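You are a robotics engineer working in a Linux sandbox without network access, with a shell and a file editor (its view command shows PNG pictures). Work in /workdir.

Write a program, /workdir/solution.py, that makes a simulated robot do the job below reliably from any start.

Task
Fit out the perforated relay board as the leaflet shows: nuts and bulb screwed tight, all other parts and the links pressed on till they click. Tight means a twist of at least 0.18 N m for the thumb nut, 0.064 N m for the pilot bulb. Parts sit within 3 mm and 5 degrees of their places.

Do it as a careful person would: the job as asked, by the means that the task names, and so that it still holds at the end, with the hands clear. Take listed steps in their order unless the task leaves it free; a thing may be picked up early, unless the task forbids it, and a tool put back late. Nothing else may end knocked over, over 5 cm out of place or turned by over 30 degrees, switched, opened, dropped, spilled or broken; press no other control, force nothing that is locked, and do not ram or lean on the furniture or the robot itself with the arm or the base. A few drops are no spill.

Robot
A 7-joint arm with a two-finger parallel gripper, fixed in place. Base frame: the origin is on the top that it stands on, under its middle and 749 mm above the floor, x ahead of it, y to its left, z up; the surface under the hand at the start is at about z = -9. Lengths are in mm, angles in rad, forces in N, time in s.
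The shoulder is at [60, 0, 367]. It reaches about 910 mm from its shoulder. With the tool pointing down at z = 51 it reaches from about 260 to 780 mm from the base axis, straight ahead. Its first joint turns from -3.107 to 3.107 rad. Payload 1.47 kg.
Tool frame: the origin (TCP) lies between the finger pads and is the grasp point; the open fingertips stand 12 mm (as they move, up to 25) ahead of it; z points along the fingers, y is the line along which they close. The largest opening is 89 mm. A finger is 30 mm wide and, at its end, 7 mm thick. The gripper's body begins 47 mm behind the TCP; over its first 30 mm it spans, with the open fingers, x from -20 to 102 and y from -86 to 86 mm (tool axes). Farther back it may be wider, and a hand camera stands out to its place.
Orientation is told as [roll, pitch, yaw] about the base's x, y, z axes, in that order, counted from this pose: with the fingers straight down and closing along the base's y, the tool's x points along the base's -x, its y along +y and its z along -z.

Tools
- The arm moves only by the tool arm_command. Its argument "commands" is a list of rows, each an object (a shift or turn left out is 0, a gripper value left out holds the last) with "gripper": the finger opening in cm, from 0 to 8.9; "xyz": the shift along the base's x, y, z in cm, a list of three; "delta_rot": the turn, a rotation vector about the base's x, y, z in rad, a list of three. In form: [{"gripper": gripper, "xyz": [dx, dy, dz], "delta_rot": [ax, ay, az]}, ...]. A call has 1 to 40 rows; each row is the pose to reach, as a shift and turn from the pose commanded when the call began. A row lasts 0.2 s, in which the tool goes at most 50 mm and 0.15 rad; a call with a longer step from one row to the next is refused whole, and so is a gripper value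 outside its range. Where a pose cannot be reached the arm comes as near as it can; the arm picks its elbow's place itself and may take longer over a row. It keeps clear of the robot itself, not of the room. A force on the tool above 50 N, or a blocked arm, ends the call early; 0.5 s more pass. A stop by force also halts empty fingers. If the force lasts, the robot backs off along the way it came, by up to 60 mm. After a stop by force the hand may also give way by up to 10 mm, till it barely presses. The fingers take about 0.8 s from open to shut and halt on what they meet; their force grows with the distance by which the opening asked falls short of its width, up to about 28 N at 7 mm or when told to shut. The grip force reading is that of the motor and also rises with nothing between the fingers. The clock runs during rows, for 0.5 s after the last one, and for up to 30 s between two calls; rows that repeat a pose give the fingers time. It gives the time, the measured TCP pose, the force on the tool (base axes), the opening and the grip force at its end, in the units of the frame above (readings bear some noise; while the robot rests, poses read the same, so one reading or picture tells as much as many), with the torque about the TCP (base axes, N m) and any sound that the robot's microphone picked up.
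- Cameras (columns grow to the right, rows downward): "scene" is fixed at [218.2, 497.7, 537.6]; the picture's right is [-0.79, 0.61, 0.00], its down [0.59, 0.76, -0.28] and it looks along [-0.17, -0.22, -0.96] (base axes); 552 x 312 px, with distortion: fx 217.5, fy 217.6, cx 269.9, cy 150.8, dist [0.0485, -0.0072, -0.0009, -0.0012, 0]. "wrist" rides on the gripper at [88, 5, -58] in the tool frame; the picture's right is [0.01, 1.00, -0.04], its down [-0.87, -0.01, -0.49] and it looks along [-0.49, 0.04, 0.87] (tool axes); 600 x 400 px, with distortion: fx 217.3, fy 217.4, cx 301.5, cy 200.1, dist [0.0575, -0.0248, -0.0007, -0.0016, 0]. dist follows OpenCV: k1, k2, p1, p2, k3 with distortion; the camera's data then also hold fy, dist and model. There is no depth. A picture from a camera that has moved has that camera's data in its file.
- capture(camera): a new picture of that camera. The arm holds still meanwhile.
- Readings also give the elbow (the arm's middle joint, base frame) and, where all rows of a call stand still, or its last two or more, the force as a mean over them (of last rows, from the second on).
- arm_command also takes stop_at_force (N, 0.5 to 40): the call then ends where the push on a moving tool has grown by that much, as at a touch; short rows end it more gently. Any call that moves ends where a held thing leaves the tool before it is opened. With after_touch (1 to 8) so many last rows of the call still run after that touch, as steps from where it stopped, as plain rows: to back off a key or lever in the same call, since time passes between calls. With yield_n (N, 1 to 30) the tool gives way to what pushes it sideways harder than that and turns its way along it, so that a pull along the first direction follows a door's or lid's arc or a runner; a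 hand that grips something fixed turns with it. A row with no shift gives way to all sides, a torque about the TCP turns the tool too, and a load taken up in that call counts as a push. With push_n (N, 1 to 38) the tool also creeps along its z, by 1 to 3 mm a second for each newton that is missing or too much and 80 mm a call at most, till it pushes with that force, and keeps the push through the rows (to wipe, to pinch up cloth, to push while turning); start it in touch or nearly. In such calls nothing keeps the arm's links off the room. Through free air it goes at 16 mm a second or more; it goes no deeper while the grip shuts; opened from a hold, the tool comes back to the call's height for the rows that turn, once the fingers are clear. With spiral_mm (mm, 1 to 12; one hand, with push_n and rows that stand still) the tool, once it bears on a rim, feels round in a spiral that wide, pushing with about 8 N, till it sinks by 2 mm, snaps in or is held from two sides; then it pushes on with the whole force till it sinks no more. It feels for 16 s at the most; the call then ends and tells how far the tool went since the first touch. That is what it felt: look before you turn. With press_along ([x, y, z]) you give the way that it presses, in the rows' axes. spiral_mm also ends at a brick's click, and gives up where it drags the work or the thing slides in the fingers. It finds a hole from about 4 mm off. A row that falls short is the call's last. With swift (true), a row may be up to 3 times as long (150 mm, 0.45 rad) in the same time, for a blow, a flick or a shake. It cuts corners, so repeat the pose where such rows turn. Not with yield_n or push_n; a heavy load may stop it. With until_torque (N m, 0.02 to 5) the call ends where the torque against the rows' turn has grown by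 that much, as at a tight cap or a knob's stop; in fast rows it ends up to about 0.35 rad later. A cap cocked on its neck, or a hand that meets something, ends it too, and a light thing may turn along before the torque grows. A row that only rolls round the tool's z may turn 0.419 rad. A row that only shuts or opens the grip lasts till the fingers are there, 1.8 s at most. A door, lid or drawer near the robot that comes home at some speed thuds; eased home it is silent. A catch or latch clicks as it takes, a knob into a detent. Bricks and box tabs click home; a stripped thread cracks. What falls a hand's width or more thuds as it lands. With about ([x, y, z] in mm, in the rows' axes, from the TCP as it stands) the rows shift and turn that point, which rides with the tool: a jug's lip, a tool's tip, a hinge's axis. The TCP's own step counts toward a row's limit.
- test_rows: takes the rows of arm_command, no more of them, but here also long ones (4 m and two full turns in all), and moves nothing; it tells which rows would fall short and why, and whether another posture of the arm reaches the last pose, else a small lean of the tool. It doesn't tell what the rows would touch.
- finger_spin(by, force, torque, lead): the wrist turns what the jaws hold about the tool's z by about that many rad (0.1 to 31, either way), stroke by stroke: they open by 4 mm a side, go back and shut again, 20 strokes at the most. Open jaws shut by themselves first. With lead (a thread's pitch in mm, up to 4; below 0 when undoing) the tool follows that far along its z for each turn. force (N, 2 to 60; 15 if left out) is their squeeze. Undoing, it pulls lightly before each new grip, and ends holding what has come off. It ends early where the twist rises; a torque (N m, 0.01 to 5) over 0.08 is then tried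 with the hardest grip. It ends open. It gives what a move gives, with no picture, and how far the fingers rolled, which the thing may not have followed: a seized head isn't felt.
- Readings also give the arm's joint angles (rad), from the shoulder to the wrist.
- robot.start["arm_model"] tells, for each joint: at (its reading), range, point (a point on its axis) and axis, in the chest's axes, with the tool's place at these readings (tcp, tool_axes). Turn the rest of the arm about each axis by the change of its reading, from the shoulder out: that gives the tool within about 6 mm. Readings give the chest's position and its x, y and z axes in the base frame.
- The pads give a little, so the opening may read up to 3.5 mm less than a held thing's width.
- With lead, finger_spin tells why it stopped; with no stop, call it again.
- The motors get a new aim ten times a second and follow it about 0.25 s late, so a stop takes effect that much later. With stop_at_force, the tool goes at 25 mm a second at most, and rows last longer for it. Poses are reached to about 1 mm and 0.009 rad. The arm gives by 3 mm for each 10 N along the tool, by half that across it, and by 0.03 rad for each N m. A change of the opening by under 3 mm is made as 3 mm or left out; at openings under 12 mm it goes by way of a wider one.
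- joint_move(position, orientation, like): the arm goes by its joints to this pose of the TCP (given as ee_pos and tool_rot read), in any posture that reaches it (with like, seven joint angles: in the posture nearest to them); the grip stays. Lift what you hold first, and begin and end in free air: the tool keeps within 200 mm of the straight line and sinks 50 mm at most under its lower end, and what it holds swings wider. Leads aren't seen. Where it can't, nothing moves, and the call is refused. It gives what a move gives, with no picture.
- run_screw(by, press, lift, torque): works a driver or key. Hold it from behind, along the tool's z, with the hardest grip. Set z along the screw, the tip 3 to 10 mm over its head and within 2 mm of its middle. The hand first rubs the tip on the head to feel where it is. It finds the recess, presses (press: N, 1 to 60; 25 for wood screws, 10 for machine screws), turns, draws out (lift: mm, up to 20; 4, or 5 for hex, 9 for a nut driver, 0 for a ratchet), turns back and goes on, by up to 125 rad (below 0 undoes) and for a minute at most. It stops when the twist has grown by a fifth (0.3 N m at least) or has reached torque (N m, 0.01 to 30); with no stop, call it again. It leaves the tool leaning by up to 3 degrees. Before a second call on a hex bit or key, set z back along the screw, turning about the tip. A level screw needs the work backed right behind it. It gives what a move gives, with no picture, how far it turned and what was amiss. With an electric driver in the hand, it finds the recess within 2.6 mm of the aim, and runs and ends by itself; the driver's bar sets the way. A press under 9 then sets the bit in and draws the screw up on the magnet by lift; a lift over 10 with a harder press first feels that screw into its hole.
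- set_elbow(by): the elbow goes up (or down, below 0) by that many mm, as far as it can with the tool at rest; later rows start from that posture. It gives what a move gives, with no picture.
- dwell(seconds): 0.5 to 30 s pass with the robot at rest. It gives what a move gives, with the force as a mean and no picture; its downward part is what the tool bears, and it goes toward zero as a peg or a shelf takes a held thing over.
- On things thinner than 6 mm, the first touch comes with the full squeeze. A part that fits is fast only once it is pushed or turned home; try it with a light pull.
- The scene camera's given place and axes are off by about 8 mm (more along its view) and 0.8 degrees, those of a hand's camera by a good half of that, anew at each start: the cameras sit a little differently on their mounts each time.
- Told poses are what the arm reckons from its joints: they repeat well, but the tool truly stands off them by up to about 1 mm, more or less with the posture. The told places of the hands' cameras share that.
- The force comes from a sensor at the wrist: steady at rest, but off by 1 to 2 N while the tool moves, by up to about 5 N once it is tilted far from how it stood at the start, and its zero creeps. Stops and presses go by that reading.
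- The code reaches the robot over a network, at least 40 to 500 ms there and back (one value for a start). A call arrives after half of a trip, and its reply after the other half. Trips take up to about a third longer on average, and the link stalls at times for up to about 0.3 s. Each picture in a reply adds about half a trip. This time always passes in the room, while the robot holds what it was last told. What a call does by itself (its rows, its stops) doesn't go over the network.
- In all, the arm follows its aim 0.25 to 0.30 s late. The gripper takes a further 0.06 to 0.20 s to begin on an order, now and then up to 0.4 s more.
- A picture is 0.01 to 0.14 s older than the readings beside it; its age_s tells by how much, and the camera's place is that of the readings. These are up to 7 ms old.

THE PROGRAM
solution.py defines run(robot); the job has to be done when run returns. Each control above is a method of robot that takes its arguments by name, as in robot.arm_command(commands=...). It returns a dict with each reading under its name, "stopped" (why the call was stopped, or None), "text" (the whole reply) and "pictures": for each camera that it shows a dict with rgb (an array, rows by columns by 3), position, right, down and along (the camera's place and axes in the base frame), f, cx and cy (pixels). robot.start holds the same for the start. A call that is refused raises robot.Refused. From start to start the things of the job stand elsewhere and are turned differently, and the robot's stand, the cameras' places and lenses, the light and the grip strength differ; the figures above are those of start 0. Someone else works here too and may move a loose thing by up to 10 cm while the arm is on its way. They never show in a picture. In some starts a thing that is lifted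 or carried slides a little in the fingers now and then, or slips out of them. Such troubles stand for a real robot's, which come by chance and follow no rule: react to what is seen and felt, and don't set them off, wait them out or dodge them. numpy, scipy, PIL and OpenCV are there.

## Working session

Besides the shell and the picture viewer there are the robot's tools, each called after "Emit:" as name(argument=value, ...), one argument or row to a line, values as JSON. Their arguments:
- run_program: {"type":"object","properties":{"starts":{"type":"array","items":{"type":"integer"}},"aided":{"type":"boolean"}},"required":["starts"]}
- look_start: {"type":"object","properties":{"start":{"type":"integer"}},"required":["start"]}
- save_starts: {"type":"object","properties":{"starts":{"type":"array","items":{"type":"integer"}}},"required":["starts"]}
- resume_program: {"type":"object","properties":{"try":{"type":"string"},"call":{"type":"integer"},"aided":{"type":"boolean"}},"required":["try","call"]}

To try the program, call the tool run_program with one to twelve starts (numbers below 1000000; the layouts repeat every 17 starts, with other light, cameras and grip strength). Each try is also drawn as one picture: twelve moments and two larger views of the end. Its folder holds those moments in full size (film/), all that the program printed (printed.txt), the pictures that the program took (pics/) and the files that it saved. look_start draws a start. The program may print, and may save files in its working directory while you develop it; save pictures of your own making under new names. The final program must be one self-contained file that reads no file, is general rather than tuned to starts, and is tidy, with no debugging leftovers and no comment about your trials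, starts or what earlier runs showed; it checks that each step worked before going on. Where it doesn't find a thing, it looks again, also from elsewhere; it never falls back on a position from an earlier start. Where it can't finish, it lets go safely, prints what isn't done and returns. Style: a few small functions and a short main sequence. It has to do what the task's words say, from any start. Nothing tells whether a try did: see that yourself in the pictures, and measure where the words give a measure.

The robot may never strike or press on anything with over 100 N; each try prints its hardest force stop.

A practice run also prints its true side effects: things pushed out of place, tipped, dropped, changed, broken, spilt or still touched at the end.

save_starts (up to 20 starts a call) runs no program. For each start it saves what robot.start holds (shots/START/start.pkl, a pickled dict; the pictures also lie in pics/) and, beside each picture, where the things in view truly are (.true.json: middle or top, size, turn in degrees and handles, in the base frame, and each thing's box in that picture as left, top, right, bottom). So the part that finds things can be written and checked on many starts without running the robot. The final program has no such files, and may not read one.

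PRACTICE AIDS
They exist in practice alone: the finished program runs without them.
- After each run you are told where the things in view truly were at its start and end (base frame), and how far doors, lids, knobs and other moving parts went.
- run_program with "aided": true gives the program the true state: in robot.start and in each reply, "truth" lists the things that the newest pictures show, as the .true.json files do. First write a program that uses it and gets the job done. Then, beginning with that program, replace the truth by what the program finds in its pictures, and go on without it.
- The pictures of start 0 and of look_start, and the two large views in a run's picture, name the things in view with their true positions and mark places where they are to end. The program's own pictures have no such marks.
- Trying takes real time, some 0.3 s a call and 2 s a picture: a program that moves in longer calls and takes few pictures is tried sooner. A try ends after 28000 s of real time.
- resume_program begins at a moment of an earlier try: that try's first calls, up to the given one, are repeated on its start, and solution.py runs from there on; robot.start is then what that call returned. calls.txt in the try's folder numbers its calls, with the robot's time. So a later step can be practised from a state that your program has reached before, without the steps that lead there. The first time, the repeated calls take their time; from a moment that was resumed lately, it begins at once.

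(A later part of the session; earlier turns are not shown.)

```bash
cd /workdir && cat src/10_base.py src/15_parts.py src/50_arm.py
```

```text
"""Fits out the relay practice board as its leaflet shows, using the hand camera, touch and sound.

Lengths are in mm, angles in rad, forces in N; poses are 4x4 matrices in the robot's base frame.
"""
import re
from dataclasses import dataclass, field
from functools import cached_property, lru_cache
from itertools import permutations, product

import cv2
import numpy as np
from scipy import ndimage
from scipy.optimize import least_squares
from scipy.spatial import ConvexHull
from scipy.spatial.transform import Rotation

PI = np.pi


class Trouble(Exception):
    """A step did not work."""


# ---------------------------------------------------------------- geometry

def shift(x=0.0, y=0.0, z=0.0):
    pose = np.eye(4)
    pose[:3, 3] = x, y, z
    return pose


def turn(x=0.0, y=0.0, z=0.0):
    pose = np.eye(4)
    pose[:3, :3] = cv2.Rodrigues(np.array([x, y, z], float))[0]
    return pose


def nudge(step):
    """The pose made of a shift and a rotation vector."""
    return shift(*step[:3]) @ turn(*step[3:6])


def inv(pose):
    return np.linalg.inv(pose)


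def apply(pose, points):
    return np.asarray(points, float) @ pose[:3, :3].T + pose[:3, 3]


def rotvec(pose):
    return Rotation.from_matrix(pose[:3, :3]).as_rotvec()


def steps(pose):
    """The shift and the rotation vector of a pose."""
    return np.r_[pose[:3, 3], rotvec(pose)]


def norm(vectors):
    return np.linalg.norm(vectors, axis=-1)


def unit(vectors):
    return vectors / np.maximum(norm(vectors), 1e-9)[..., None]


def wrap(angle):
    return (angle + PI) % (2 * PI) - PI


def heading(pose):
    """The direction of a pose's x axis, seen from above."""
    return np.arctan2(pose[1, 0], pose[0, 0])


def tilt(pose):
    return np.arccos(np.clip(pose[2, 2], -1, 1))


def grid(*axes):
    return np.stack(np.meshgrid(*axes, indexing="ij"), -1).astype(float)


def best_of(pairs):
    """The pair with the highest score."""
    return max(pairs, key=lambda pair: pair[0])


DOWN = turn(x=PI)
TOOL_ZERO = turn(y=PI)


# ---------------------------------------------------------------- the parts, at their nominal size

COLOURS = {  # red, green and blue where the board's grey reads 100
    "grey": (96, 95, 91), "steel": (104, 104, 102), "slate": (87, 85, 82), "black": (36, 35, 33),
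    "cream": (131, 127, 119), "white": (140, 138, 132), "sky": (52, 76, 106), "blue": (40, 52, 92),
    "green": (45, 78, 43), "lime": (109, 133, 69), "yellow": (130, 103, 30), "orange": (135, 72, 27),
    "red": (114, 39, 33), "brown": (85, 50, 39), "brass": (80, 62, 32), "bronze": (38, 21, 7), "copper": (82, 57, 40),
    "wood": (82, 63, 44)}
SIDES = (-1, 1)
BOARD = (165, 120, 16)  # half its length, half its width, its height


class Solid:
    """A convex body of one colour."""

    def __init__(self, colour, corners):
        self.colour, self.corners = colour, np.reshape(corners, (-1, 3)).astype(float)
        self.planes = np.unique(ConvexHull(self.corners).equations.round(4), axis=0)

    def hit(self, origins, rays):
        """How far each ray goes to the solid (inf if it misses), and the normal there."""
        slopes = rays @ self.planes[:, :3].T + 1e-9
        lengths = -(origins @ self.planes[:, :3].T + self.planes[:, 3]) / slopes
        entries = np.where(slopes < 0, lengths, 0)
        entry, leave = entries.max(-1), np.where(slopes > 0, lengths, np.inf).min(-1)
        return np.where(entry < leave, entry, np.inf), self.planes[entries.argmax(-1), :3]


def corners_of(solids):
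    return np.vstack([solid.corners for solid in solids])


def box(colour, *spans, bevel=0):
    """A box from its three spans; a single number is half of a centred span."""
    corners = np.array(list(product(*(span if np.ndim(span) else (-span, span) for span in spans))))
    return Solid(colour, corners - bevel * np.sign(corners - corners.mean(0)) * (1 - np.eye(3))[:, None])


def spun(colour, outline, x=0, y=0):
    """A body of revolution from pairs of radius and height."""
    return Solid(colour, [(x + r * np.cos(a), y + r * np.sin(a), z) for r, z in outline for a in np.arange(20) * PI / 10])


def peg(colour, radius, low, high, x=0, y=0):
    return spun(colour, [(radius, low), (radius, high)], x, y)


def relay(colour):
    return [box(colour, 22.6, (-11.5, 31), (57, 80)), box(colour, 22.6, (0, 31), (11, 57)), box("black", 22.6, 29.5, (0, 11)),
            box(colour, 22.6, (-30.8, -17), (11, 41.5)), box("black", 22.5, (-17, 0), (11, 57)),
            box("grey", 22.6, (1.5, 22.5), (77, 80.8)), box("grey", 22.6, (22.4, 31), (77, 82.7)),
            peg("blue", 5, 80, 85, -13.2, 11.7), peg("red", 2.8, 80, 82.5, .5, 11), peg("green", 3.3, 80, 84, 13, 8),
            box("black", (6, 19.7), (14.6, 22.4), (80, 81.1)),
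            *(peg(ring, radius, z, z + rise, x, y) for ring, radius, rise in (("orange", 3.6, .8), ("black", 1.4, .9))
              for xs, y, z in (((-15.7, -5.2, 5.2, 15.7), -5.3, 80), ((-16, 0, 16), -24.4, 41.5)) for x in xs),
            *(box("copper", (x - 1, x + 1), (31, 46), (64.3, 66.3)) for x in (-12, 1.3, 14.5))]


def block(colour, label):
    body = [(x, side * y, z) for x in (-7.5, 7.5) for side in SIDES for y, z in ((24, 7), (24, 30), (17.2, 44))]
    return [Solid(colour, body), box(colour, 7.5, (18.5, 24), (0, 7)), box(colour, 7.5, (-24, -18.5), (0, 7)),
            box(label, 7, 4.1, (43, 44.2)), *(peg("steel", 3.8, 43, 44.5, 0, y) for y in (-10.5, 10.5))]


def cover(colour):
    return [spun(colour, [(8.1, 0), (8.1, 10), (7.1, 11)])]


def link(colour, half):
    bend = [shift(z=34.8 - half) @ turn(y=-a) for a in np.linspace(0, PI, 7)]
    ring = [(half + 2.1 * np.cos(a), 2.1 * np.sin(a), 0) for a in np.arange(8) * PI / 4]
    rings = [apply(pose, ring) for pose in [shift(z=10), *bend, shift(z=10) @ turn(y=PI)]]
    return [*(Solid(colour, pair) for pair in zip(rings, rings[1:])), *(peg("copper", 1.3, 0, 10, x) for x in (-half, half))]


RAIL = [box("steel", 150, 13.5, (0, 1)),
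        *(box("steel", 150, (side * 12.5, side * y), (z, 7.5)) for side in SIDES for y, z in ((13.5, 0), (17.5, 6.5))),
        *(peg("black", 2.7, 1, 13.5, x) for x in (-84, -14)), *(peg("orange", 2.7, 1, 13.5, x) for x in (40, 70, 100))]
NUT = [peg("black", 12.6, 8, 17.7), peg("brass", 6.7, 0, 8)]
FUSE_BASE = [box("cream", 12.7, 27.8, (0, 10.6), bevel=.8), box("brass", 7.3, 7.2, (10, 12)),
             *(box("cream", 12.5, (side * 7.2, side * 20.7), (9, 20.8)) for side in SIDES),
             *(box("cream", (side * 7.3, side * 12.5), 8, (9, 20.8)) for side in SIDES),
             *(peg("steel", 2.8, 10, 12, 0, y) for y in (-23.7, 23.7))]
BREAKER = [box("black", 16.5, 33, (0, 26.2), bevel=2), box("red", 6.7, (-13.4, -2.7), (26, 34.6)),
           box("white", 13.1, (3.5, 11.6), (26, 26.6)), *(peg("steel", 3, 26, 27, x, y) for x in (-8, 8) for y in (-25, 25))]
SWITCH = [box("cream", 17.4, 26, (0, 16.7), bevel=2.5), box("lime", 6.9, (-8.7, 19.1), (16, 21.4)),
          peg("steel", 2.4, 16, 18, 0, -17.7)]
LAMPHOLDER = [box("cream", 23, 23, (0, 11.3), bevel=3.3), spun("cream", [(20, 11), (12, 18)]), peg("cream", 12.5, 17, 31.3),
              peg("bronze", 7.4, 31, 31.4), *(peg("steel", 2.6, 10, 11.8, x, y) for x in (-17, 17) for y in (-17, 17))]
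BULB = [spun("orange", [(6.2, 19.8), (11.3, 29), (13.8, 37), (14.1, 44), (13.2, 51), (9.9, 56.5), (4, 60)]),
        peg("steel", 6.2, 0, 20)]
CARRIER = [box("brown", 9.8, 17.9, (9, 24.7), bevel=.8), box("white", 4.2, 8.3, (24, 24.9)), peg("brass", 5, 0, 9)]
ROUND = 24
X, Y = 0, 1


@dataclass(eq=False)
class Part:
    """One part of the kit. Its frame stands under it, and is turned like its host's once it is in place."""
    name: str
    solids: list
    folds: int = 1  # how many turns about its z look alike
    grips: list = ()  # each: the axis to close along, the width, the point to hold and how far the fingertips go past it
    host: "Part" = None
    seat: tuple = (0, 0, 0)  # its place in the host's frame
    entry: tuple = (0, 0)  # heights over the seat: where it meets the host's rim, and below which it has gone in
    rack: tuple = (0, 0, 0, 0)  # what it is laid out on: half the length and width, the height, and that of its foot
    thread: tuple = None  # the torque to reach and the lead
    clicks: bool = True
    spot: tuple = None  # where the fingertips may press on it, told like a grip; if None, on the middle of its top
    pose: np.ndarray = None
    rack_pose: np.ndarray = None
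    mounted: bool = False
    failed_grasps: list = field(default_factory=list)

    def resize(self, size):
        grips = self.spot or (X, 0, (0, 0, self.corners[:, 2].max()), 0), *self.grips
        self.spot, *self.grips = [(axis, *(np.multiply(length, size) for length in lengths)) for axis, *lengths in grips]
        self.solids = [Solid(solid.colour, solid.corners * size) for solid in self.solids]
        self.seat, self.entry, self.rack = (np.multiply(lengths, size) for lengths in (self.seat, self.entry, self.rack))
        return self

    @property
    def goal(self):
        return self.host.pose @ shift(*self.seat)

    @property
    def corners(self):
        return corners_of(self.solids)

    def alike(self, pose):
        """The poses that cannot be told from this one."""
        return [pose @ turn(z=2 * PI * k / self.folds) for k in range(self.folds)]


def kit(size):
    """The board, and after it the parts in the leaflet's order."""
    board = Part("board", [box("grey", *BOARD[:2], (-BOARD[2], 0)), *(peg("steel", 3, 0, 14, x, 52) for x in (-135, 135))])
    rail = Part("rail", RAIL, 1, [(Y, 35, (x, 0, 7), 5.3) for x in (0, 30, -30, 60, -60)], board, (0, 52, 0), (14, 5),
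                rack=(120, 13, 10, 11.5), clicks=False)
    nuts = [Part(f"{side} nut", NUT, ROUND, [(X, 25.2, (0, 0, 14), 4.5)], board, (x, 52, 1), (12, 8.5),
                 thread=(0.27, 0.7), clicks=False) for side, x in (("left", -135), ("right", 135))]
    relays = [Part(f"{name} relay", relay(colour), 1, [(X, 45.2, (0, 0, 60), 15)], rail, (x, 0, 1), (12.5, 10),
                   spot=(Y, 0, (0, -6, 81), 0)) for name, colour, x in (("grey", "grey", -84), ("blue", "sky", -14))]
    blocks = [Part(f"{name} block", block(colour, label), 2, [(Y, 48, (0, 0, 25), 8), (X, 15, (0, 0, 36), 16)], rail,
                   (x, 0, 1), (7.5, 4.8))
              for name, colour, label, x in (("grey", "slate", "white", 40), ("blue", "blue", "white", 70),
                                             ("green", "green", "yellow", 100))]
    covers = [Part(f"{colour} cover", cover(colour), ROUND, [(X, 16.2, (0, 0, 7), 3.5)], host, (-13.2, 11.6, 80.5), (4.5, 2))
              for colour, host in zip(("red", "white"), relays)]
    links = [Part(f"{colour} link", link(colour, half), 2, [(X, 2 * half + 4.2, (0, 0, 25), 8), (Y, 4.2, (0, 0, 28), 6)],
                  host, seat, (10.5, 5.5), rack=(24, 12, 21, 9))
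             for colour, half, host, seat in zip(("blue", "yellow", "red", "green"), (5.2, 5.2, 8, 8), relays * 2,
                                                 [(0, -5.3, 72)] * 2 + [(-8, -24.4, 33.5), (8, -24.4, 33.5)])]
    front = [Part(name, solids, folds, grips, board, (x, -62, 0), (8, 5.5), spot=(X, gap, (0, 0, top), 0))
             for name, solids, folds, grips, x, gap, top in (
                 ("fuse base", FUSE_BASE, 2, [(X, 25.4, (0, 0, 15), 10), (Y, 55.6, (0, 0, 6), 4)], -118, 0, 20.8),
                 ("breaker", BREAKER, 1, [(X, 33, (0, 0, 19), 12), (Y, 66, (0, 0, 19), 12)], -46, 20, 26.6),
                 ("switch", SWITCH, 1, [(X, 34.8, (0, 0, 10), 7), (Y, 52, (0, 0, 10), 7)], 30, 20, 16.7),
                 ("lampholder", LAMPHOLDER, 4, [(X, 46, (0, 0, 5), 3), (X, 25, (0, 0, 26), 7)], 110, 35, 13.5))]
    bulb = Part("bulb", BULB, ROUND, [(X, 28.2, (0, 0, 40), 10)], front[3], (0, 0, 13.5), (18, 9),
                rack=(26, 26, 19, 4), thread=(0.1, 3.0), clicks=False)
    carrier = Part("fuse carrier", CARRIER, 2, [(X, 19.6, (0, 0, 19), 6), (Y, 35.8, (0, 0, 19), 6)], front[0],
                   (0, 0, 12.3), (9.7, 6.5), rack=(26, 26, 19, 11))
    return [part.resize(size) for part in (board, rail, *nuts, *relays, *blocks, *covers, *links, *front, bulb, carrier)]


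def fingertip(gap):
    """How far the fingertips stand ahead of the TCP."""
    return np.sqrt(55 ** 2 - (gap / 2 - 9) ** 2) - 29.9


def hand(gap):
    """The spans of the boxes that make up the hand's half on the tool's +y side."""
    side, tip = gap / 2, fingertip(gap)
    return np.array([[(-15, 15), (side, side + 8), (-60, tip)], [(-19, 19), (side, side + 17), (-60, tip - 36)],
                     [(-19, 19), (side, side + 34), (-60, tip - 48)], [(-20, 20), (-1, side + 50), (-90, -47)],
                     [(0, 104), (-1, 40), (-110, -47)], [(-48, 48), (-1, 55), (-280, -77)]])

# ---------------------------------------------------------------- the arm

SHOULDER, MAST = np.array([60.0, 0.0]), np.array([-112.0, 172.0])
STAND = [box("black", (-165, 139), (-132, 218), (62, 116)), peg("black", 117, -20, 12), peg("black", 100, 0, 62)], np.eye(4)
WRIST = (0, 0, -247)  # in the tool's frame
LEVERS = np.array([500, 500, 500, 450, 250, 250, 120])  # about how far each joint moves the hand for a rad
PUSH = 38  # the hardest push
GIVE = np.array([0.25, 0.25, 0.38])  # how far the tool gives way for each newton
OPEN, RELEASE = 88.0, 2.5  # the widest opening, and how far each finger goes back to let go


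def azimuth(point):
    return np.arctan2(*(point[:2] - SHOULDER)[::-1])


def within(point, inset=0.0):
    """The point, moved that far inside the range of the upright tool."""
    radius = np.clip(norm(point[:2] - SHOULDER), 205 + inset, 745 - inset)
    side = min(azimuth(point), 1.8 - inset / radius)
    return np.r_[SHOULDER + radius * np.array([np.cos(side), np.sin(side)]), point[2]]


def upright(point, spin=0.0):
    """The tool pointing down at a point, its camera turned by spin from the side away from the arm."""
    return shift(*point[:3]) @ turn(z=azimuth(point) + spin) @ DOWN


def raised(pose, height):
    """The pose itself if it is that high, or else the one that is that high above it."""
    wrist, rise = apply(pose, WRIST), height - pose[2, 3]
    return shift(*(within(wrist, rise / 5) - wrist)[:2], rise) @ pose if rise > 0 else pose


def between(start, end, step=45.0, swing=0.14):
    """Poses along the straight way from start to end, one for each row."""
    way, spin = end[:3, 3] - start[:3, 3], rotvec(inv(start) @ end)
    count = int(np.ceil(max(norm(way) / step, norm(spin) / swing, 1e-6)))
    return [shift(*way * k / count) @ start @ turn(*spin * k / count) for k in range(1, count + 1)]


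def path_through(stops):
    return [pose for a, b in zip(stops, stops[1:]) if not np.allclose(a, b, atol=1e-3) for pose in between(a, b)]


@lru_cache(64)
def hand_points(width, slack=0.0, step=4.0):
    """Points of the hand, in the tool's frame, as it opens from a width by the slack on each side."""
    points = []
    for spans, coarse in zip(hand(width), (1, 2, 3, 3, 3, 6)):
        spans[1, 1] += slack
        points.append(grid(*(np.linspace(a, b, 2 + int((b - a) / step / coarse)) for a, b in spans)).reshape(-1, 3))
    return np.vstack([np.vstack(points) * [1, side, 1] for side in SIDES])


def clearance(points, things, enough, upward=1):
    """How far the points keep from the things, up to enough; room above a thing counts upward times."""
    for solids, pose in things:
        corners = apply(pose, corners_of(solids))
        near = apply(inv(pose), points[((points > corners.min(0) - enough) & (points < corners.max(0) + enough)).all(1)])
        for solid in solids if len(near) else ():
            planes = solid.planes / norm(solid.planes[:, :3] @ pose[:3, :3].T / [1, 1, upward])[:, None]
            enough = min(enough, (near @ planes[:, :3].T + planes[:, 3]).max(1).min())
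            if enough <= 0:
                return 0
    return enough


class Arm:
    """Moves the tool to absolute poses and keeps the latest readings."""

    def __init__(self, robot):
        self.robot, self.model = robot, robot.start["arm_model"]
        self.chest = shift(*robot.start["chest position"])
        self.mount, self.zero = np.eye(4), np.zeros(3)
        self.owed = 0  # how many clicks are yet to be heard
        self.read(robot.start)

    def read(self, reply):
        self.reply = reply
        self.aim = self.pose = shift(*reply["ee_pos"])
        self.pose[:3, :3] = Rotation.from_euler("xyz", reply["tool_rot"]).as_matrix() @ TOOL_ZERO[:3, :3]
        self.gap, self.force = reply["finger_gap"], reply["wrist_force"] - self.zero
        self.joints = np.array(reply["joint angles"])
        return reply

    def call(self, control, **arguments):
        reply = getattr(self.robot, control)(**arguments)
        sounds = "".join(re.findall("heard.*", reply["text"]))
        self.owed = max(self.owed + sounds.count("pop") - sounds.count("snap"), 0)
        return self.read(reply) if "ee_pos" in reply else reply

    def rows(self, poses, gap=None, **options):
        """Runs through the poses, and notes the commanded pose that the next rows count from."""
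        for first in range(0, len(poses), 40):
            start, batch = self.aim, poses[first:first + 40]
            commands = [{"xyz": ((pose - start)[:3, 3] / 10).tolist(), "delta_rot": rotvec(pose @ inv(start)).tolist(),
                         **({} if gap is None else {"gripper": float(np.clip(gap, 0, OPEN)) / 10})} for pose in batch]
            reply = self.call("arm_command", commands=commands, **options)
            if "on the row's line" in reply["text"]:
                way = unit((batch[-1] - start)[:3, 3])
                self.aim = shift(*way * (way @ (self.pose - start)[:3, 3])) @ start
            if reply["stopped"] or "out of reach" in reply["text"] or "push_n" in options:
                break
            self.aim = batch[-1]
        return self.reply

    def move(self, pose, gap=None, step=45.0, rest=1, **options):
        return self.rows(between(self.aim, pose, step) + [pose] * rest, gap, **options)

    def lift(self, distance):
        return self.move(shift(z=distance) @ self.aim, step=8, rest=0)

    def lower(self, distance):
        """Goes down from free air until something is touched; forces count from here."""
        self.zero = self.zero + self.force
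        return self.move(shift(z=-distance) @ self.aim, step=1, rest=0, stop_at_force=4)

    def press(self, force, done, toward=None):
        """Pushes down in small steps until done or at that force, steering against drift but yielding to side forces."""
        line = self.aim if toward is None else toward
        for _ in range(16):
            if done() or self.force[2] > force - 1.5:
                break
            drift = np.clip((line - self.pose)[:2, 3] + GIVE[:2] * self.force[:2], -1.5, 1.5)
            aim = nudge(np.r_[0.8 * drift, -min(GIVE[2] * (force - self.force[2]), 2), 0.7 * rotvec(line @ inv(self.pose))])
            aim = shift(*self.aim[:3, 3]) @ aim @ shift(*-self.aim[:3, 3]) @ self.aim
            if self.move(aim, step=1.3, rest=0)["stopped"]:
                break
        self.move(shift(*(self.pose - line)[:3, 3] + 0.1 * GIVE * self.force) @ line, step=4)
        self.ease()

    def ease(self):
        """Gives way until the tool is all but free of load."""
        for _ in range(3):
            if norm(self.force - [0, 0, 1.5]) > 3:
                self.move(shift(*0.8 * GIVE * (self.force - [0, 0, 1.5])) @ self.aim, step=2)
                self.aim = self.pose

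    def forward(self, joints):
        """The tool's pose at these joint angles, and each joint's axis and a point on it."""
        pose, axes, points = self.chest, [], []
        for angle, axis, point in zip(joints - self.model["at"], np.array(self.model["axis"]), np.array(self.model["point"])):
            axes.append(pose[:3, :3] @ axis)
            points.append(apply(pose, point))
            pose = pose @ shift(*point) @ turn(*axis * angle) @ shift(*-point)
        tool = shift(*self.model["tcp"])
        tool[:3, :3] = np.array(self.model["tool_axes"]).T
        return pose @ tool, np.array(axes), np.array(points)

    def solve(self, pose, joints, margins=0.0):
        """The joint angles near these that reach the pose, or None."""
        low, high = (np.array(self.model["range"]) + np.outer(margins, [1, -1])).T
        for _ in range(40):
            joints = np.clip(joints, low, high)
            tool, axes, points = self.forward(joints)
            error = np.r_[(pose - tool)[:3, 3] / 300, rotvec(pose @ inv(tool))]
            if norm(error) < 1e-3:
                return joints
            slopes = np.c_[np.cross(axes, tool[:3, 3] - points) / 300, axes].T
            step = np.linalg.pinv(slopes) @ error
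            slopes[:, (joints <= low) & (step < 0) | (joints >= high) & (step > 0)] = 0
            step = slopes.T @ np.linalg.solve(slopes @ slopes.T + 1e-4 * np.eye(6), error)
            joints = joints + step * min(1, 0.4 / norm(step))
        return None

    def posture(self, pose):
        """Joint angles that reach the pose with the elbow high and the arm clear of its column and mast, or None."""
        wrist = apply(pose, WRIST)
        side = azimuth(wrist)
        seed = np.array([min(side, 1.3), 0.3, max(side - 1.3, 0), 2.2, 0, 0.6, wrap(side - heading(pose))])
        joints = self.solve(pose, seed, [.1, .1, .1, .03, .1, .1, .2]) if norm(wrist[:2] - SHOULDER) > 200 else None
        if joints is None:
            return None
        points = self.forward(joints)[2][:, :2]
        return joints if norm(np.linspace(points[1:], points[:-1]) - MAST).min() > 118 and norm(points[4] - SHOULDER) > 124 else None

    def sweep(self, start, end):
        """The tool's poses as the joints go evenly from start to end."""
        return [self.forward(joints)[0] for joints in np.linspace(start, end, 2 + int(norm((end - start) * LEVERS) / 30))]

    def swing(self, pose, joints):
        """Goes to the pose by the joints, in short legs."""
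        for left in range(1 + int(norm((joints - self.joints)[:6]) / 1.4), 0, -1):
            stop = self.joints + (joints - self.joints) / left
            tool = self.forward(stop)[0] if left > 1 else pose
            angles = Rotation.from_matrix((tool @ TOOL_ZERO)[:3, :3]).as_euler("xyz")
            try:
                self.call("joint_move", position=tool[:3, 3].tolist(), orientation=angles.tolist(), like=stop.tolist())
                self.aim = self.pose if self.reply["stopped"] else tool
            except self.robot.Refused:
                self.rows(path_through([self.aim, *self.sweep(self.joints, stop)[1:-1], tool]) + [tool])
            self.check_at(tool)

    def check_at(self, pose):
        if self.reply["stopped"] or norm((pose - self.pose)[:3, 3]) > 15:
            raise Trouble(f"the arm did not get there ({self.reply['stopped']})")

    def travel(self, pose, floor, things=(STAND,), gap=None, load=()):
        """Goes up until the hand and its load will clear the floor's height and the things, across, and down to the pose."""
        points, posture = np.vstack([hand_points(self.gap, 0, 12), *load]), self.posture(pose)
        if posture is None:
            raise Trouble("out of reach")
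        for height in min(self.aim[2, 3], pose[2, 3]) + np.arange(0, 400, 15):
            start, end = raised(self.aim, height), raised(pose, height)
            first, last = self.solve(start, self.joints), self.solve(end, posture)
            if first is not None and last is not None and all(
                    swept[:, 2].min() > floor and clearance(swept, things, 15) >= 15
                    for swept in (apply(tool, points) for tool in self.sweep(first, last))):
                break
        else:
            raise Trouble("there is no free way")
        if start is not self.aim:
            self.move(start, rest=0)
            self.check_at(start)
        self.swing(end, last)
        if end is not pose or gap is not None and abs(gap - self.gap) > 1:
            self.move(pose, gap)
            self.check_at(pose)

    def look(self):
        return View(self.call("capture", camera="wrist")["pictures"]["wrist"], self.pose, self.gap, self.mount)

    def look_from(self, pose, floor):
        self.travel(pose, floor)
        return self.look()
```

```bash
cd /workdir && cat src/70_plan.py src/80_work.py
```

```text
# ---------------------------------------------------------------- choosing a grip

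@dataclass
class Hold:
    """A way to hold a part, with the tool's poses where it is taken and where it is put."""
    part: Part
    width: float
    grasp: np.ndarray  # the tool's pose in the part's frame
    take: np.ndarray
    put: np.ndarray
    slack: float  # how far each finger stands off the part before it is taken

    def points(self):
        """Points of the part's box in the tool's frame."""
        spans = zip(self.part.corners.min(0), self.part.corners.max(0))
        return apply(inv(self.grasp), grid(*(np.linspace(a, b, 2 + int((b - a) / 20)) for a, b in spans)).reshape(-1, 3))


def strain(tool):
    """How awkward a pose of the tool is for the arm."""
    return 8 * tilt(tool @ DOWN) ** 2 + (wrap(heading(tool) - azimuth(tool[:3, 3])) / 2.4) ** 4


def grasps_of(part, grips, poses):
    """The ways to hold the part with the fingers pointing downward at all the poses: least cost, cost, width and grasp."""
    for rank, (axis, width, point, depth) in enumerate(grips):
        for flip, pitch in product((0, PI)[:1 + part.folds % 2], np.radians(range(-180, 180, 6))):
            frame = shift(*point) @ turn(z=flip + (1 - axis) * PI / 2) @ DOWN @ turn(y=pitch)
            leans = np.array([min(tilt(pose @ frame @ DOWN) for pose in choices) for choices in poses])
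            for offset, share in product((0, 4, -4, 8, -8, 11, -11), (1, 0.5, 0)) if leans.max() < 1.25 else ():
                cost = 0.4 * rank + (offset / 10) ** 2 + 0.7 * (1 - share) ** 2
                yield cost + 8 * leans @ leans, cost, width, frame @ shift(offset, 0, share * depth - fingertip(width))


def stance(arm, tools, width, slacks, things, limit):
    """The cheapest of these tool poses that is free and in reach: its cost, the pose and the fingers' slack."""
    best = limit, None, None
    for tool in sorted(tools, key=strain):
        if strain(tool) >= best[0]:
            break
        room, slack = best_of((clearance(apply(tool, hand_points(width, slack)), things, min(slack + 1.5, 6), 4), slack)
                              for slack in slacks)
        cost = strain(tool) + 8 / (room + 1e-9) - 8 / min(max(slacks) + 1.5, 6)
        if room > 1 and cost < best[0] and arm.posture(tool) is not None:
            best = cost, tool, slack
    return best


def plan(bench, part, goal, grips):
    """The best hold that takes the part from where it is to the goal, or None."""
    best, limit = None, 30
    things, starts, goals = bench.obstacles(part), part.alike(part.pose), part.alike(goal)
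    for least, cost, width, grasp in sorted(grasps_of(part, grips, (starts, goals)), key=lambda way: way[0]):
        if least >= limit:
            break
        takes = [pose @ grasp for pose in starts]
        takes = [tool for tool in takes if all(abs(tool[:3, 1] @ old[:3, 1]) < 0.95 or norm((tool - old)[:3, 3]) > 6
                                               for old in part.failed_grasps)]
        take_cost, take, slack = stance(bench.arm, takes, width, (7, 4.5, 2.5), things, limit - cost)
        put_cost, put, _ = stance(bench.arm, [pose @ grasp for pose in goals], width, (RELEASE,), things, limit - cost - take_cost)
        if take is not None and put is not None:
            best, limit = Hold(part, width, grasp, take, put, slack), cost + take_cost + put_cost
    return best


# ---------------------------------------------------------------- handling the parts

def clear_of(hold):
    """How far the tool must draw back along itself to have the fingertips clear of the part."""
    return fingertip(hold.width) - apply(inv(hold.grasp), hold.part.corners)[:, 2].min()


def check_held(bench):
    hold = bench.hold
    hold.part.pose = bench.arm.pose @ inv(hold.grasp)
    if not max(hold.width - 4.5, 1) < bench.arm.gap < hold.width + 2.5:
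        raise Trouble("it is not in the fingers as it should be")


def pick(bench, hold):
    arm, part = bench.arm, hold.part
    above = hold.take @ shift(z=-clear_of(hold) - 8)
    bench.go(above @ shift(z=-22), max(hold.width + 2 * hold.slack, 12))
    if not bench.shows(bench.look(), part):
        raise Trouble("it has moved")
    arm.move(above, rest=2)
    if arm.move(hold.take, step=3, rest=2, stop_at_force=5)["stopped"] and norm((arm.pose - hold.take)[:3, 3]) > 2:
        part.failed_grasps.append(hold.take)
        arm.move(above, step=8)
        raise Trouble("something is in the fingers' way")
    arm.rows([arm.aim], 0)
    bench.hold = hold
    check_held(bench)
    arm.lift(20)
    arm.move(arm.aim @ shift(z=-25))
    check_held(bench)


def release(bench):
    hold, bench.hold = bench.hold, None
    bench.arm.rows([bench.arm.aim], max(hold.width + 2 * RELEASE, bench.arm.gap + 3))
    bench.arm.move(bench.arm.aim @ shift(z=-clear_of(hold) - 15), step=8)


def set_down(bench, tool):
    bench.go(shift(z=30) @ tool)
    bench.arm.lower(40)
    bench.arm.press(8, lambda: bench.arm.pose[2, 3] < tool[2, 3] + 2)
    bench.hold.part.pose = tool @ inv(bench.hold.grasp)
    release(bench)


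def let_go(bench):
    """Puts what is still in the fingers back where it was taken."""
    if bench.hold and bench.arm.gap > 1:
        set_down(bench, bench.hold.take)
    bench.hold = None


def slide(bench):
    """How far the held part has slid down in the fingers, as the camera sees it."""
    view, hold = bench.arm.look(), bench.hold
    pose = view.tool @ inv(hold.grasp)
    doubt = [*(0.7 - 0.55 * abs(hold.grasp[:2, 1])), 4, .003, .003, .003]
    fits = [match([(view, view.fingers)], hold.part.solids, shift(z=-drop) @ pose, doubt, (3, 2, 1.5, 1, 1)) for drop in (0, 5)]
    quality, drop = best_of((quality - 0.01 * abs(pose - seen)[2, 3], (pose - seen)[2, 3]) for quality, seen in fits)
    return drop if quality > 0.1 and drop > 2 else 0


def offer(bench, tool, feel):
    """Lowers the held part onto its pegs or into its holes, feeling round for them if asked; tells whether it is in."""
    arm, part = bench.arm, bench.hold.part
    rim, inside = part.entry

    def entered():
        return arm.pose[2, 3] < tool[2, 3] + inside or part.clicks and not arm.owed

    bench.go(shift(z=rim + 20) @ tool)
    check_held(bench)
    arm.move(shift(z=rim + 9) @ tool, step=8, rest=2)
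    arm.lower(rim + 12)
    arm.press(9, entered)
    if not entered():
        inside += slide(bench)
    if feel and not entered():
        stop = arm.rows([arm.aim] * 8, push_n=10, press_along=[0, 0, -1], spiral_mm=3.5)["stopped"]
        inside += 3.5 * ("sank" in (stop or ""))
        arm.ease()
    check_held(bench)
    if entered():
        return True
    arm.lift(15)
    return False


def mount(bench):
    """Carries the held part to its seat and presses it on. A square part may fit only after a quarter turn."""
    arm, hold, part = bench.arm, bench.hold, bench.hold.part
    tools = [hold.put]
    if part.folds == 4:
        crossed = [pose @ hold.grasp for pose in part.alike(hold.put @ inv(hold.grasp))[1::2]]
        tools.append(stance(arm, crossed, hold.width, (RELEASE,), bench.obstacles(part), 30)[1])
    arm.owed = int(part.clicks)
    if not any(offer(bench, tool, feel) for feel, tool in product((False, True), tools) if tool is not None):
        raise Trouble("it does not go on")
    lowest = min(arm.pose[2, 3], hold.put[2, 3]) - 4
    arm.press(PUSH * part.clicks, lambda: not arm.owed or arm.pose[2, 3] < lowest)
    check_held(bench)
    part.pose, part.mounted = part.goal, True
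    release(bench)


def press_on(bench, part):
    """Presses on a mounted part with the fingertips until all has clicked."""
    arm, hold = bench.arm, plan(bench, part, part.pose, [part.spot])
    if hold:
        above = shift(z=8) @ hold.put
        bench.go(above @ shift(z=-clear_of(hold) - 15), hold.width)
        arm.move(above, step=4, rest=2, stop_at_force=5)
        arm.lower(13)
        arm.press(PUSH + 2, lambda: not arm.owed or arm.pose[2, 3] < hold.put[2, 3] - 6)
        arm.move(arm.aim @ shift(z=-clear_of(hold) - 15), step=8)


def latch(bench, part):
    """Presses home whatever has not clicked or has popped loose, beginning with this part and its host."""
    mounted = [other for other in bench.parts if other.mounted and other.clicks]
    for other in sorted(mounted, key=lambda other: (other not in (part, part.host), norm((other.pose - part.pose)[:3, 3])))[:5]:
        if bench.arm.owed:
            press_on(bench, other)
    return not bench.arm.owed


def screw(bench, part):
    """Turns the part, which stands on its thread, until it is tight; tells whether it got so."""
    arm, (torque, lead), (_, width, point, depth) = bench.arm, part.thread, part.grips[0]
    tools = [upright(apply(part.goal, point + [0, 0, 4])) @ turn(y=-lean) @ shift(z=depth - fingertip(width))
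             for lean in np.arange(0, 0.15, 0.01)]
    tool = next((tool for tool in tools if arm.posture(tool) is not None), tools[0])
    bench.go(tool @ shift(z=-45), width + 12)
    arm.move(tool, step=4, rest=2, stop_at_force=5)
    tight = any("twist" in (arm.call("finger_spin", by=25, torque=torque, lead=lead)["stopped"] or "") for _ in range(6))
    arm.rows([arm.aim], width + 12)
    arm.move(arm.aim @ shift(z=-50), step=8)
    return tight


def fit(bench, part):
    """Brings a part from wherever it lies to its seat and makes it fast."""
    bench.check_around(part)
    if not bench.locate(part):
        raise Trouble("it is not to be found")
    hold = plan(bench, part, part.goal, part.grips)
    if hold is None:
        raise Trouble("there is no way to hold it")
    pick(bench, hold)
    mount(bench)
    fast = (not part.thread or screw(bench, part)) & latch(bench, part)
    views = bench.close_ups(part)
    if part.host is not bench.board:
        bench.refine_seated(part.host, views)
    if norm(bench.refine_seated(part, views)) > 3 or not fast:
        print(f"{part.name}: not seen in place" if fast else f"{part.name}: not fast")


def run(robot):
    arm = Arm(robot)
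    bench = Bench(arm, *find_board(arm))
    bench.survey()
    bench.board.mounted = True
    for part in bench.parts:
        for attempt in range(4):
            try:
                let_go(bench)
                if part.mounted or not part.host.mounted or attempt == 3:
                    break
                if attempt and part.host is not bench.board:
                    bench.refine_seated(part.host, bench.close_ups(part.host))
                fit(bench, part)
            except (Trouble, robot.Refused) as trouble:
                print(f"{part.name}: {trouble}")
        if not part.mounted:
            print("Not done:", part.name)
```

```bash
cd /workdir && cat src/20_view.py src/30_fit.py src/35_light.py src/37_find.py
```

```text
# ---------------------------------------------------------------- pictures

@lru_cache(8)
def pixel_rays(size, focal, centre, dist):
    """For each pixel, its point at a depth of 1 in the camera's frame."""
    pixels = grid(*map(range, size)).swapaxes(0, 1)
    flat = cv2.undistortPoints(((pixels - centre) / focal).reshape(-1, 1, 2), np.eye(3), dist)
    return np.insert(flat.reshape(pixels.shape), 2, 1, 2).astype(np.float32)


class View:
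    """A picture of the hand camera with its lens and pose."""

    def __init__(self, picture, tool=None, gap=None, mount=np.eye(4)):
        self.told = shift(*picture["position"])
        axes = np.array([picture["right"], picture["down"], picture["along"]]).T
        self.told[:3, :3] = Rotation.from_matrix(axes).as_matrix()
        self.pose, self.tool, self.gap = self.told @ mount, tool, gap
        self.focal = np.array([picture["f"], picture.get("fy", picture["f"])])
        self.centre = np.array([picture["cx"], picture["cy"]])
        self.dist = np.array(picture.get("dist", np.zeros(5)), float)
        self.rgb = np.asarray(picture["rgb"], np.float32)
        self.size = self.rgb.shape[1::-1]
        self.rays = pixel_rays(self.size, *map(tuple, (self.focal, self.centre, self.dist)))
        self.hues = self.least_misfit = None

    @cached_property
    def fingers(self):
        """The depth of the fingers, drawn a little large, at each pixel."""
        half = [box("black", *spans) for spans in hand(self.gap)[:4] + [(-1, 1.5), (-0.7, 2), (0, 1.5)]]
        return depth_of(self, [(half, self.tool @ np.diag([1, side, 1, 1])) for side in SIDES])

    def project(self, points):
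        """The pixels of points; those outside the lens's field land far off the picture."""
        local = (points - self.pose[:3, 3]) @ self.pose[:3, :3]
        x, y = np.moveaxis(local[..., :2] / np.maximum(local[..., 2:], 1.0), -1, 0)
        k1, k2, p1, p2, k3 = self.dist
        r = np.minimum(x * x + y * y, 1.1 * np.sum((self.centre / self.focal) ** 2))
        gain = 1 + r * (k1 + r * (k2 + r * k3)) + np.clip(2 * (p1 * y + p2 * x), -0.1, 0.1)
        return np.stack([x * gain + p2 * r, y * gain + p1 * r], -1) * self.focal + self.centre

    def sample(self, image, points, fine=1, beyond=np.nan):
        """What an image of this view holds at a grid of points, made that many times finer."""
        pixels = cv2.resize(np.float32(np.clip(self.project(points), -9999, 9999)), None, fx=fine, fy=fine)
        return cv2.remap(image, pixels, None, cv2.INTER_LINEAR, borderValue=(beyond,) * 4)


def smooth(image, sigma):
    return cv2.GaussianBlur(np.asarray(image, np.float32), (0, 0), sigma).reshape(image.shape)


def spread(image, known, sigma):
    """The image made up from its known pixels alone, near ones first."""
    both = np.dstack([image * known[..., None], known])
    both = smooth(both, sigma) + 0.01 * smooth(both, 3 * sigma) + 1e-5 * both.mean((0, 1)) + 1e-20
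    return both[..., :-1] / both[..., -1:]


def frame_of(view, solids, pose, margin):
    """The corners of the picture's part that holds the solids."""
    pixels = view.project(apply(pose, corners_of(solids)))
    return np.clip([pixels.min(0) - margin, pixels.max(0) + margin + 1], 0, view.size).astype(int)


def window(frame):
    return np.s_[frame[0][1]:frame[1][1], frame[0][0]:frame[1][0]]


def draw(view, solids, pose, frame, fine=1):
    """The depth, colour number and normal of the solids in a frame of the view, at fine samples a pixel."""
    camera = inv(pose) @ view.pose
    rays = cv2.resize(view.rays[window(frame)], None, fx=fine, fy=fine) @ camera[:3, :3].T
    depth, colours, normals = np.full(rays.shape[:2], np.inf), np.full(rays.shape[:2], -1), np.zeros(rays.shape)
    for solid in solids:
        patch = window((np.clip(frame_of(view, [solid], pose, 3), *frame) - frame[0]) * fine)
        length, normal = solid.hit(camera[:3, 3], rays[patch])
        nearer = length < depth[patch]
        depth[patch][nearer], normals[patch][nearer] = length[nearer], normal[nearer]
        colours[patch][nearer] = list(COLOURS).index(solid.colour)
    return depth, colours, normals


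def depth_of(view, things):
    """The depth at each pixel of the nearest of these pairs of solids and pose."""
    depth = np.full(view.size[::-1], np.inf, np.float32)
    for solids, pose in things:
        frame = frame_of(view, solids, pose, 3)
        if np.ptp(frame, axis=0).all():
            depth[window(frame)] = np.minimum(depth[window(frame)], draw(view, solids, pose, frame)[0])
    return depth


# ---------------------------------------------------------------- matching shapes to pictures

def paint(view, front, solids, pose, blur):
    """The solids painted into a frame of the view, in the shades that fit the picture best.

    Front is the depth of all other things. Gives None where too little shows.
    """
    frame = frame_of(view, solids, pose, 6 + 3 * blur)
    patch, size = window(frame), frame[1] - frame[0]
    if size.min() < 8:
        return None
    fine = int(np.clip(250 / np.sqrt(size.prod()), 1, 4))
    depth, colours, normals = draw(view, solids, pose, frame, fine)
    layers = [np.isfinite(depth), np.nan_to_num(depth, posinf=0)]
    lights = np.dstack([np.ones(depth.shape), normals / 2, grid(*(np.linspace(-.5, .5, n) for n in depth.shape))])
    layers += [lights * (colours == colour)[..., None] for colour in np.unique(colours[colours >= 0])]
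    layers = np.dstack(layers).astype(np.float32).reshape(size[1], fine, size[0], fine, -1).mean((1, 3))
    inside = layers[..., 0] > 0
    depth = spread(layers[..., 1:2] / (layers[..., :1] + 1e-9), inside, 3)
    clear = front[patch] > depth[..., 0] - 1
    away = ndimage.distance_transform_edt(~inside)
    used = (away < 2 + 2 * blur) & (smooth(clear, blur) > 0.9)
    if (inside & used).sum() < 8:
        return None
    photo = np.sqrt(128 * (view.rgb[patch] + 6))
    ground = spread(photo, (away > 1.5 + blur) & clear, 2 + blur)
    layers = smooth(layers, np.hypot(blur, 0.7))
    model, real = ground * (1 - layers[..., :1]), smooth(photo, blur)
    basis = layers[used][:, 2:].astype(float)
    shades = np.linalg.solve(basis.T @ basis + 0.01 * np.eye(basis.shape[1]), basis.T)
    model += layers[..., 2:] @ (shades @ (real - model)[used])
    edges = [np.stack(np.gradient(image, axis=(1, 0)), -1)[used] for image in (model, real)]
    points = apply(inv(pose) @ view.pose, (view.rays[patch] * depth)[used])
    return points, (real - model)[used], edges, ground[used], basis, shades


def compare(view, front, solids, pose, blur):
    """Normal equations for the nudge that makes the solids match the picture; the edges explained, and all edges."""
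    painting = paint(view, front, solids, pose, blur)
    if painting is None:
        return np.zeros((7, 7)), np.zeros(2)
    points, errors, (drawn, seen), ground, basis, shades = painting
    pixels = [view.project(apply(pose @ nudge(step), points)) for step in 1e-3 * np.eye(7, 6)]
    terms = np.dstack([drawn @ (1e3 * (np.dstack(pixels[:6]) - pixels[6][..., None])), errors])
    terms -= np.tensordot(basis, np.tensordot(shades, terms, 1), 1)
    shadow = unit(ground)[..., None]
    terms -= 0.6 * shadow * (shadow * terms).sum(1, keepdims=True)
    error = norm(terms[..., 6])
    terms = (terms / np.hypot(error, 2 * np.median(error) + 1)[:, None, None]).reshape(-1, 7)
    explained = 1 - np.sum((seen - drawn) ** 2) / np.sum(seen ** 2 + 1e-9)
    return terms.T @ terms / (2 + 6 * blur ** 2), np.array([explained, 1]) * len(points) ** 0.5


def match(sights, solids, pose, doubt, blurs=(3, 2, 2, 1.5, 1, 1, .7, .7, 1)):
    """How well the solids explain the sights, and their refined pose; doubt limits its six ways to move."""
    total, stiffness = np.zeros(6), 1 / np.square(doubt)
    for blur in blurs:
        sums, edges = map(sum, zip(*(compare(*sight, solids, pose @ nudge(total), blur) for sight in sights)))
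        total -= np.linalg.solve(sums[:6, :6] + np.diag(stiffness), sums[:6, 6] + stiffness * total)
    return edges[0] / (edges[1] + 1e-9), pose @ nudge(total)


# ---------------------------------------------------------------- telling colours apart

TONE = np.float32([(1 / 3, 1 / 3, 1 / 3), (.707, 0, -.707), (-.408, .816, -.408)])


def hues_of(rgb):
    """Log brightness and two colour contrasts."""
    light = np.float32(rgb).mean(-1, keepdims=True) + 6
    return np.concatenate([np.log(light), np.float32(rgb) @ TONE[1:].T / light], -1)


def commonest(logs):
    """The densest cluster among the logs of colours."""
    logs = logs[::1 + len(logs) // 600]
    alike = norm((logs - logs[:, None]) @ TONE.T / [0.4, 0.04, 0.03]) < 1
    return np.median(logs[alike[alike.sum(1).argmax()]], 0)


def ground_in(view, board, size):
    """Which pixels look at the board's top, and which at the table around it."""
    camera = inv(board) @ view.pose
    rays = view.rays @ camera[:3, :3].T
    x, y, _ = np.moveaxis(camera[:3, 3] - rays * camera[2, 3] / np.minimum(rays[..., 2:], -0.01), -1, 0)
    edge = np.where(np.isinf(view.fingers), np.maximum(abs(x) - BOARD[0] * size, abs(y) - BOARD[1] * size), 1)
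    return edge < 0, (edge > 15) & (abs(x) < 600) & (y > -260) & (y < np.where(abs(x) < 250, 190, 260))


def table_tint(views, board, size):
    """The log of the table's colour against the board's."""
    differences = []
    for view in views:
        logs = np.log(smooth(view.rgb, 2) + 6)
        on_board, on_table = ground_in(view, board, size)
        near = ndimage.distance_transform_edt(~on_board) < view.focal[0] / 2
        differences.append(commonest(logs[on_table & near]) - commonest(logs[on_board]))
    return np.median(differences, 0)


def misfit(seen, hue, looseness=1):
    """Minus the log of how likely a surface of that hue is to look as seen."""
    way, strength = unit(hue[..., 1:] + np.float32([0.001, 0])), looseness * norm(hue[..., 1:])
    light, u, v = np.moveaxis(seen - hue, -1, 0)
    along, across = np.hypot(0.06, 0.3 * strength), np.hypot(0.035, 0.14 * strength)
    squares = (light / 0.3) ** 2 + ((u * way[..., 0] + v * way[..., 1]) / along) ** 2
    return (squares + ((v * way[..., 0] - u * way[..., 1]) / across) ** 2 + np.log(along * across / 0.002)) / 2


def read_hues(view, board, size, tint):
    """Gives the view its hues, with the light taken out by what the table and the board show of it."""
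    on_board, on_table = ground_in(view, board, size)
    ground = np.float32(np.where(on_board[..., None], 0, tint) + np.log(106))
    light = (np.log(smooth(view.rgb, 2) + 6) - ground)[2::4, 2::4]
    known = (on_board | on_table)[2::4, 2::4]
    known &= norm((light - commonest(light[known])) @ TONE.T / [0.8, 0.08, 0.05]) < 1
    light = cv2.resize(spread(light, known, view.focal[0] / 30), view.size)
    view.hues = hues_of((smooth(view.rgb, 0.6) + 6) / np.exp(light) - 6)
    misfits = [misfit(view.hues, hues_of(rgb)) - 0.7 * (name == "wood") for name, rgb in COLOURS.items()]
    misfits.append(misfit(view.hues, hues_of(np.exp(ground - 0.1) - 6), 0.4) - 1)
    view.least_misfit = np.minimum(np.min(misfits, 0), 5)


def likeness(view, colour):
    """For each pixel, how well this colour explains it against the best of all colours and the ground."""
    return np.exp(view.least_misfit - misfit(view.hues, hues_of(COLOURS[colour])))


# ---------------------------------------------------------------- finding parts by their colours

CELL = 2.0


def marks_of(solids, rest):
    """What a shape shows from above: for each colour its weight and points, and last the points just beside it."""
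    half, sky = int(norm(apply(rest, corners_of(solids))[:, :2]).max()) + 8, 1e5
    view = View({"position": (0, 0, sky), "right": (1, 0, 0), "down": (0, -1, 0), "along": (0, 0, -1),
                 "f": sky, "cx": half, "cy": half, "rgb": np.zeros((2 * half, 2 * half))})
    depth, colours, _ = draw(view, solids, rest, np.array([(0, 0), view.size]))
    away, nearest = ndimage.distance_transform_edt(colours < 0, return_indices=True)
    points = apply(view.pose, view.rays * depth[tuple(nearest)][..., None])
    areas = np.bincount(colours[colours >= 0])
    patches = [(colour, colours == colour) for colour in np.argsort(-areas) if areas[colour] > 30]
    marks = []
    for colour, patch in patches + [(patches[0][0], abs(away - 4.5) < 1)]:
        inset = ndimage.distance_transform_edt(patch)
        spots = np.random.default_rng(0).permutation(points[inset >= min(2, inset.max() / 2)])[:40]
        marks.append((list(COLOURS)[colour], areas[colour] ** 0.25, spots))
    return marks


def evidence(sights, colour, layers):
    """How much of a colour the sights show at each of these grids of points, trusting steep rays most."""
    sums = 0
    for view, front in sights:
        weight = np.maximum(-unit(view.rays) @ np.float32(view.pose[2, :3]), 0) ** 4 * (smooth(np.isinf(front), 1) > 0.95)
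        image = np.dstack([likeness(view, colour) * weight, weight])
        sums += np.array([view.sample(image, points, 4, 0) for points in layers])
    return sums[..., 0] / np.maximum(sums[..., 1], 0.3 * min(len(sights), 4))


def search(sights, solids, rest, yaws, ground, reach):
    """The scores and poses, best first, of the places for a shape that rests on the ground, within reach of its origin."""
    colours, weights, spots = zip(*marks_of(solids, rest))
    radius = norm(spots[-1][:, :2]).max()
    counts = np.ceil((np.array(reach) + radius) / (4 * CELL)) + 2
    nodes = grid(*(np.arange(-count, count + 1) * 4 * CELL for count in counts), [0])[:, :, 0]
    cells = cv2.resize(nodes, None, fx=4, fy=4).reshape(-1, 3)
    heights, levels = zip(*(np.unique((points[:, 2] / 3).round() * 3, return_inverse=True) for points in spots))
    stacks = [evidence(sights, colour, [apply(ground @ shift(z=z), nodes) for z in zs]) for colour, zs in zip(colours, heights)]
    stacks[-1] = 1 - stacks[-1]
    middle = spots[0][:, :2].mean(0)
    promise = smooth(stacks[0][np.bincount(levels[0]).argmax()], min(norm(spots[0][:, :2] - middle).max() + 6, 30) / CELL / 2)
    promise = ndimage.maximum_filter(promise, 1 + 2 * int(norm(middle) / CELL)).ravel() + 1e-6
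    promise *= (abs(cells[:, :2]) <= reach).all(1)
    places = np.flatnonzero(promise > min(0.3 * promise.max(), 0.06))
    best, turns = np.zeros((2, len(places)))
    for yaw in np.arange(0, yaws, min(2.5 / radius, 0.15)):
        scores = 1
        for weight, points, level, stack in zip(weights, spots, levels, stacks):
            offsets = np.c_[level, (apply(turn(z=yaw), points)[:, :2] / CELL).round()] @ stack.strides // stack.itemsize
            scores *= (stack.take(offsets.astype(int)[:, None] + places).mean(0) + 0.03) ** (weight / sum(weights))
        best, turns = np.maximum(scores, best), np.where(scores > best, yaw, turns)
    while best.any():
        peak = best.argmax()
        yield best[peak], ground @ shift(*cells[places[peak]]) @ turn(z=turns[peak]) @ rest
        best[norm(cells[places] - cells[places[peak]]) < max(radius, 20)] = 0
```

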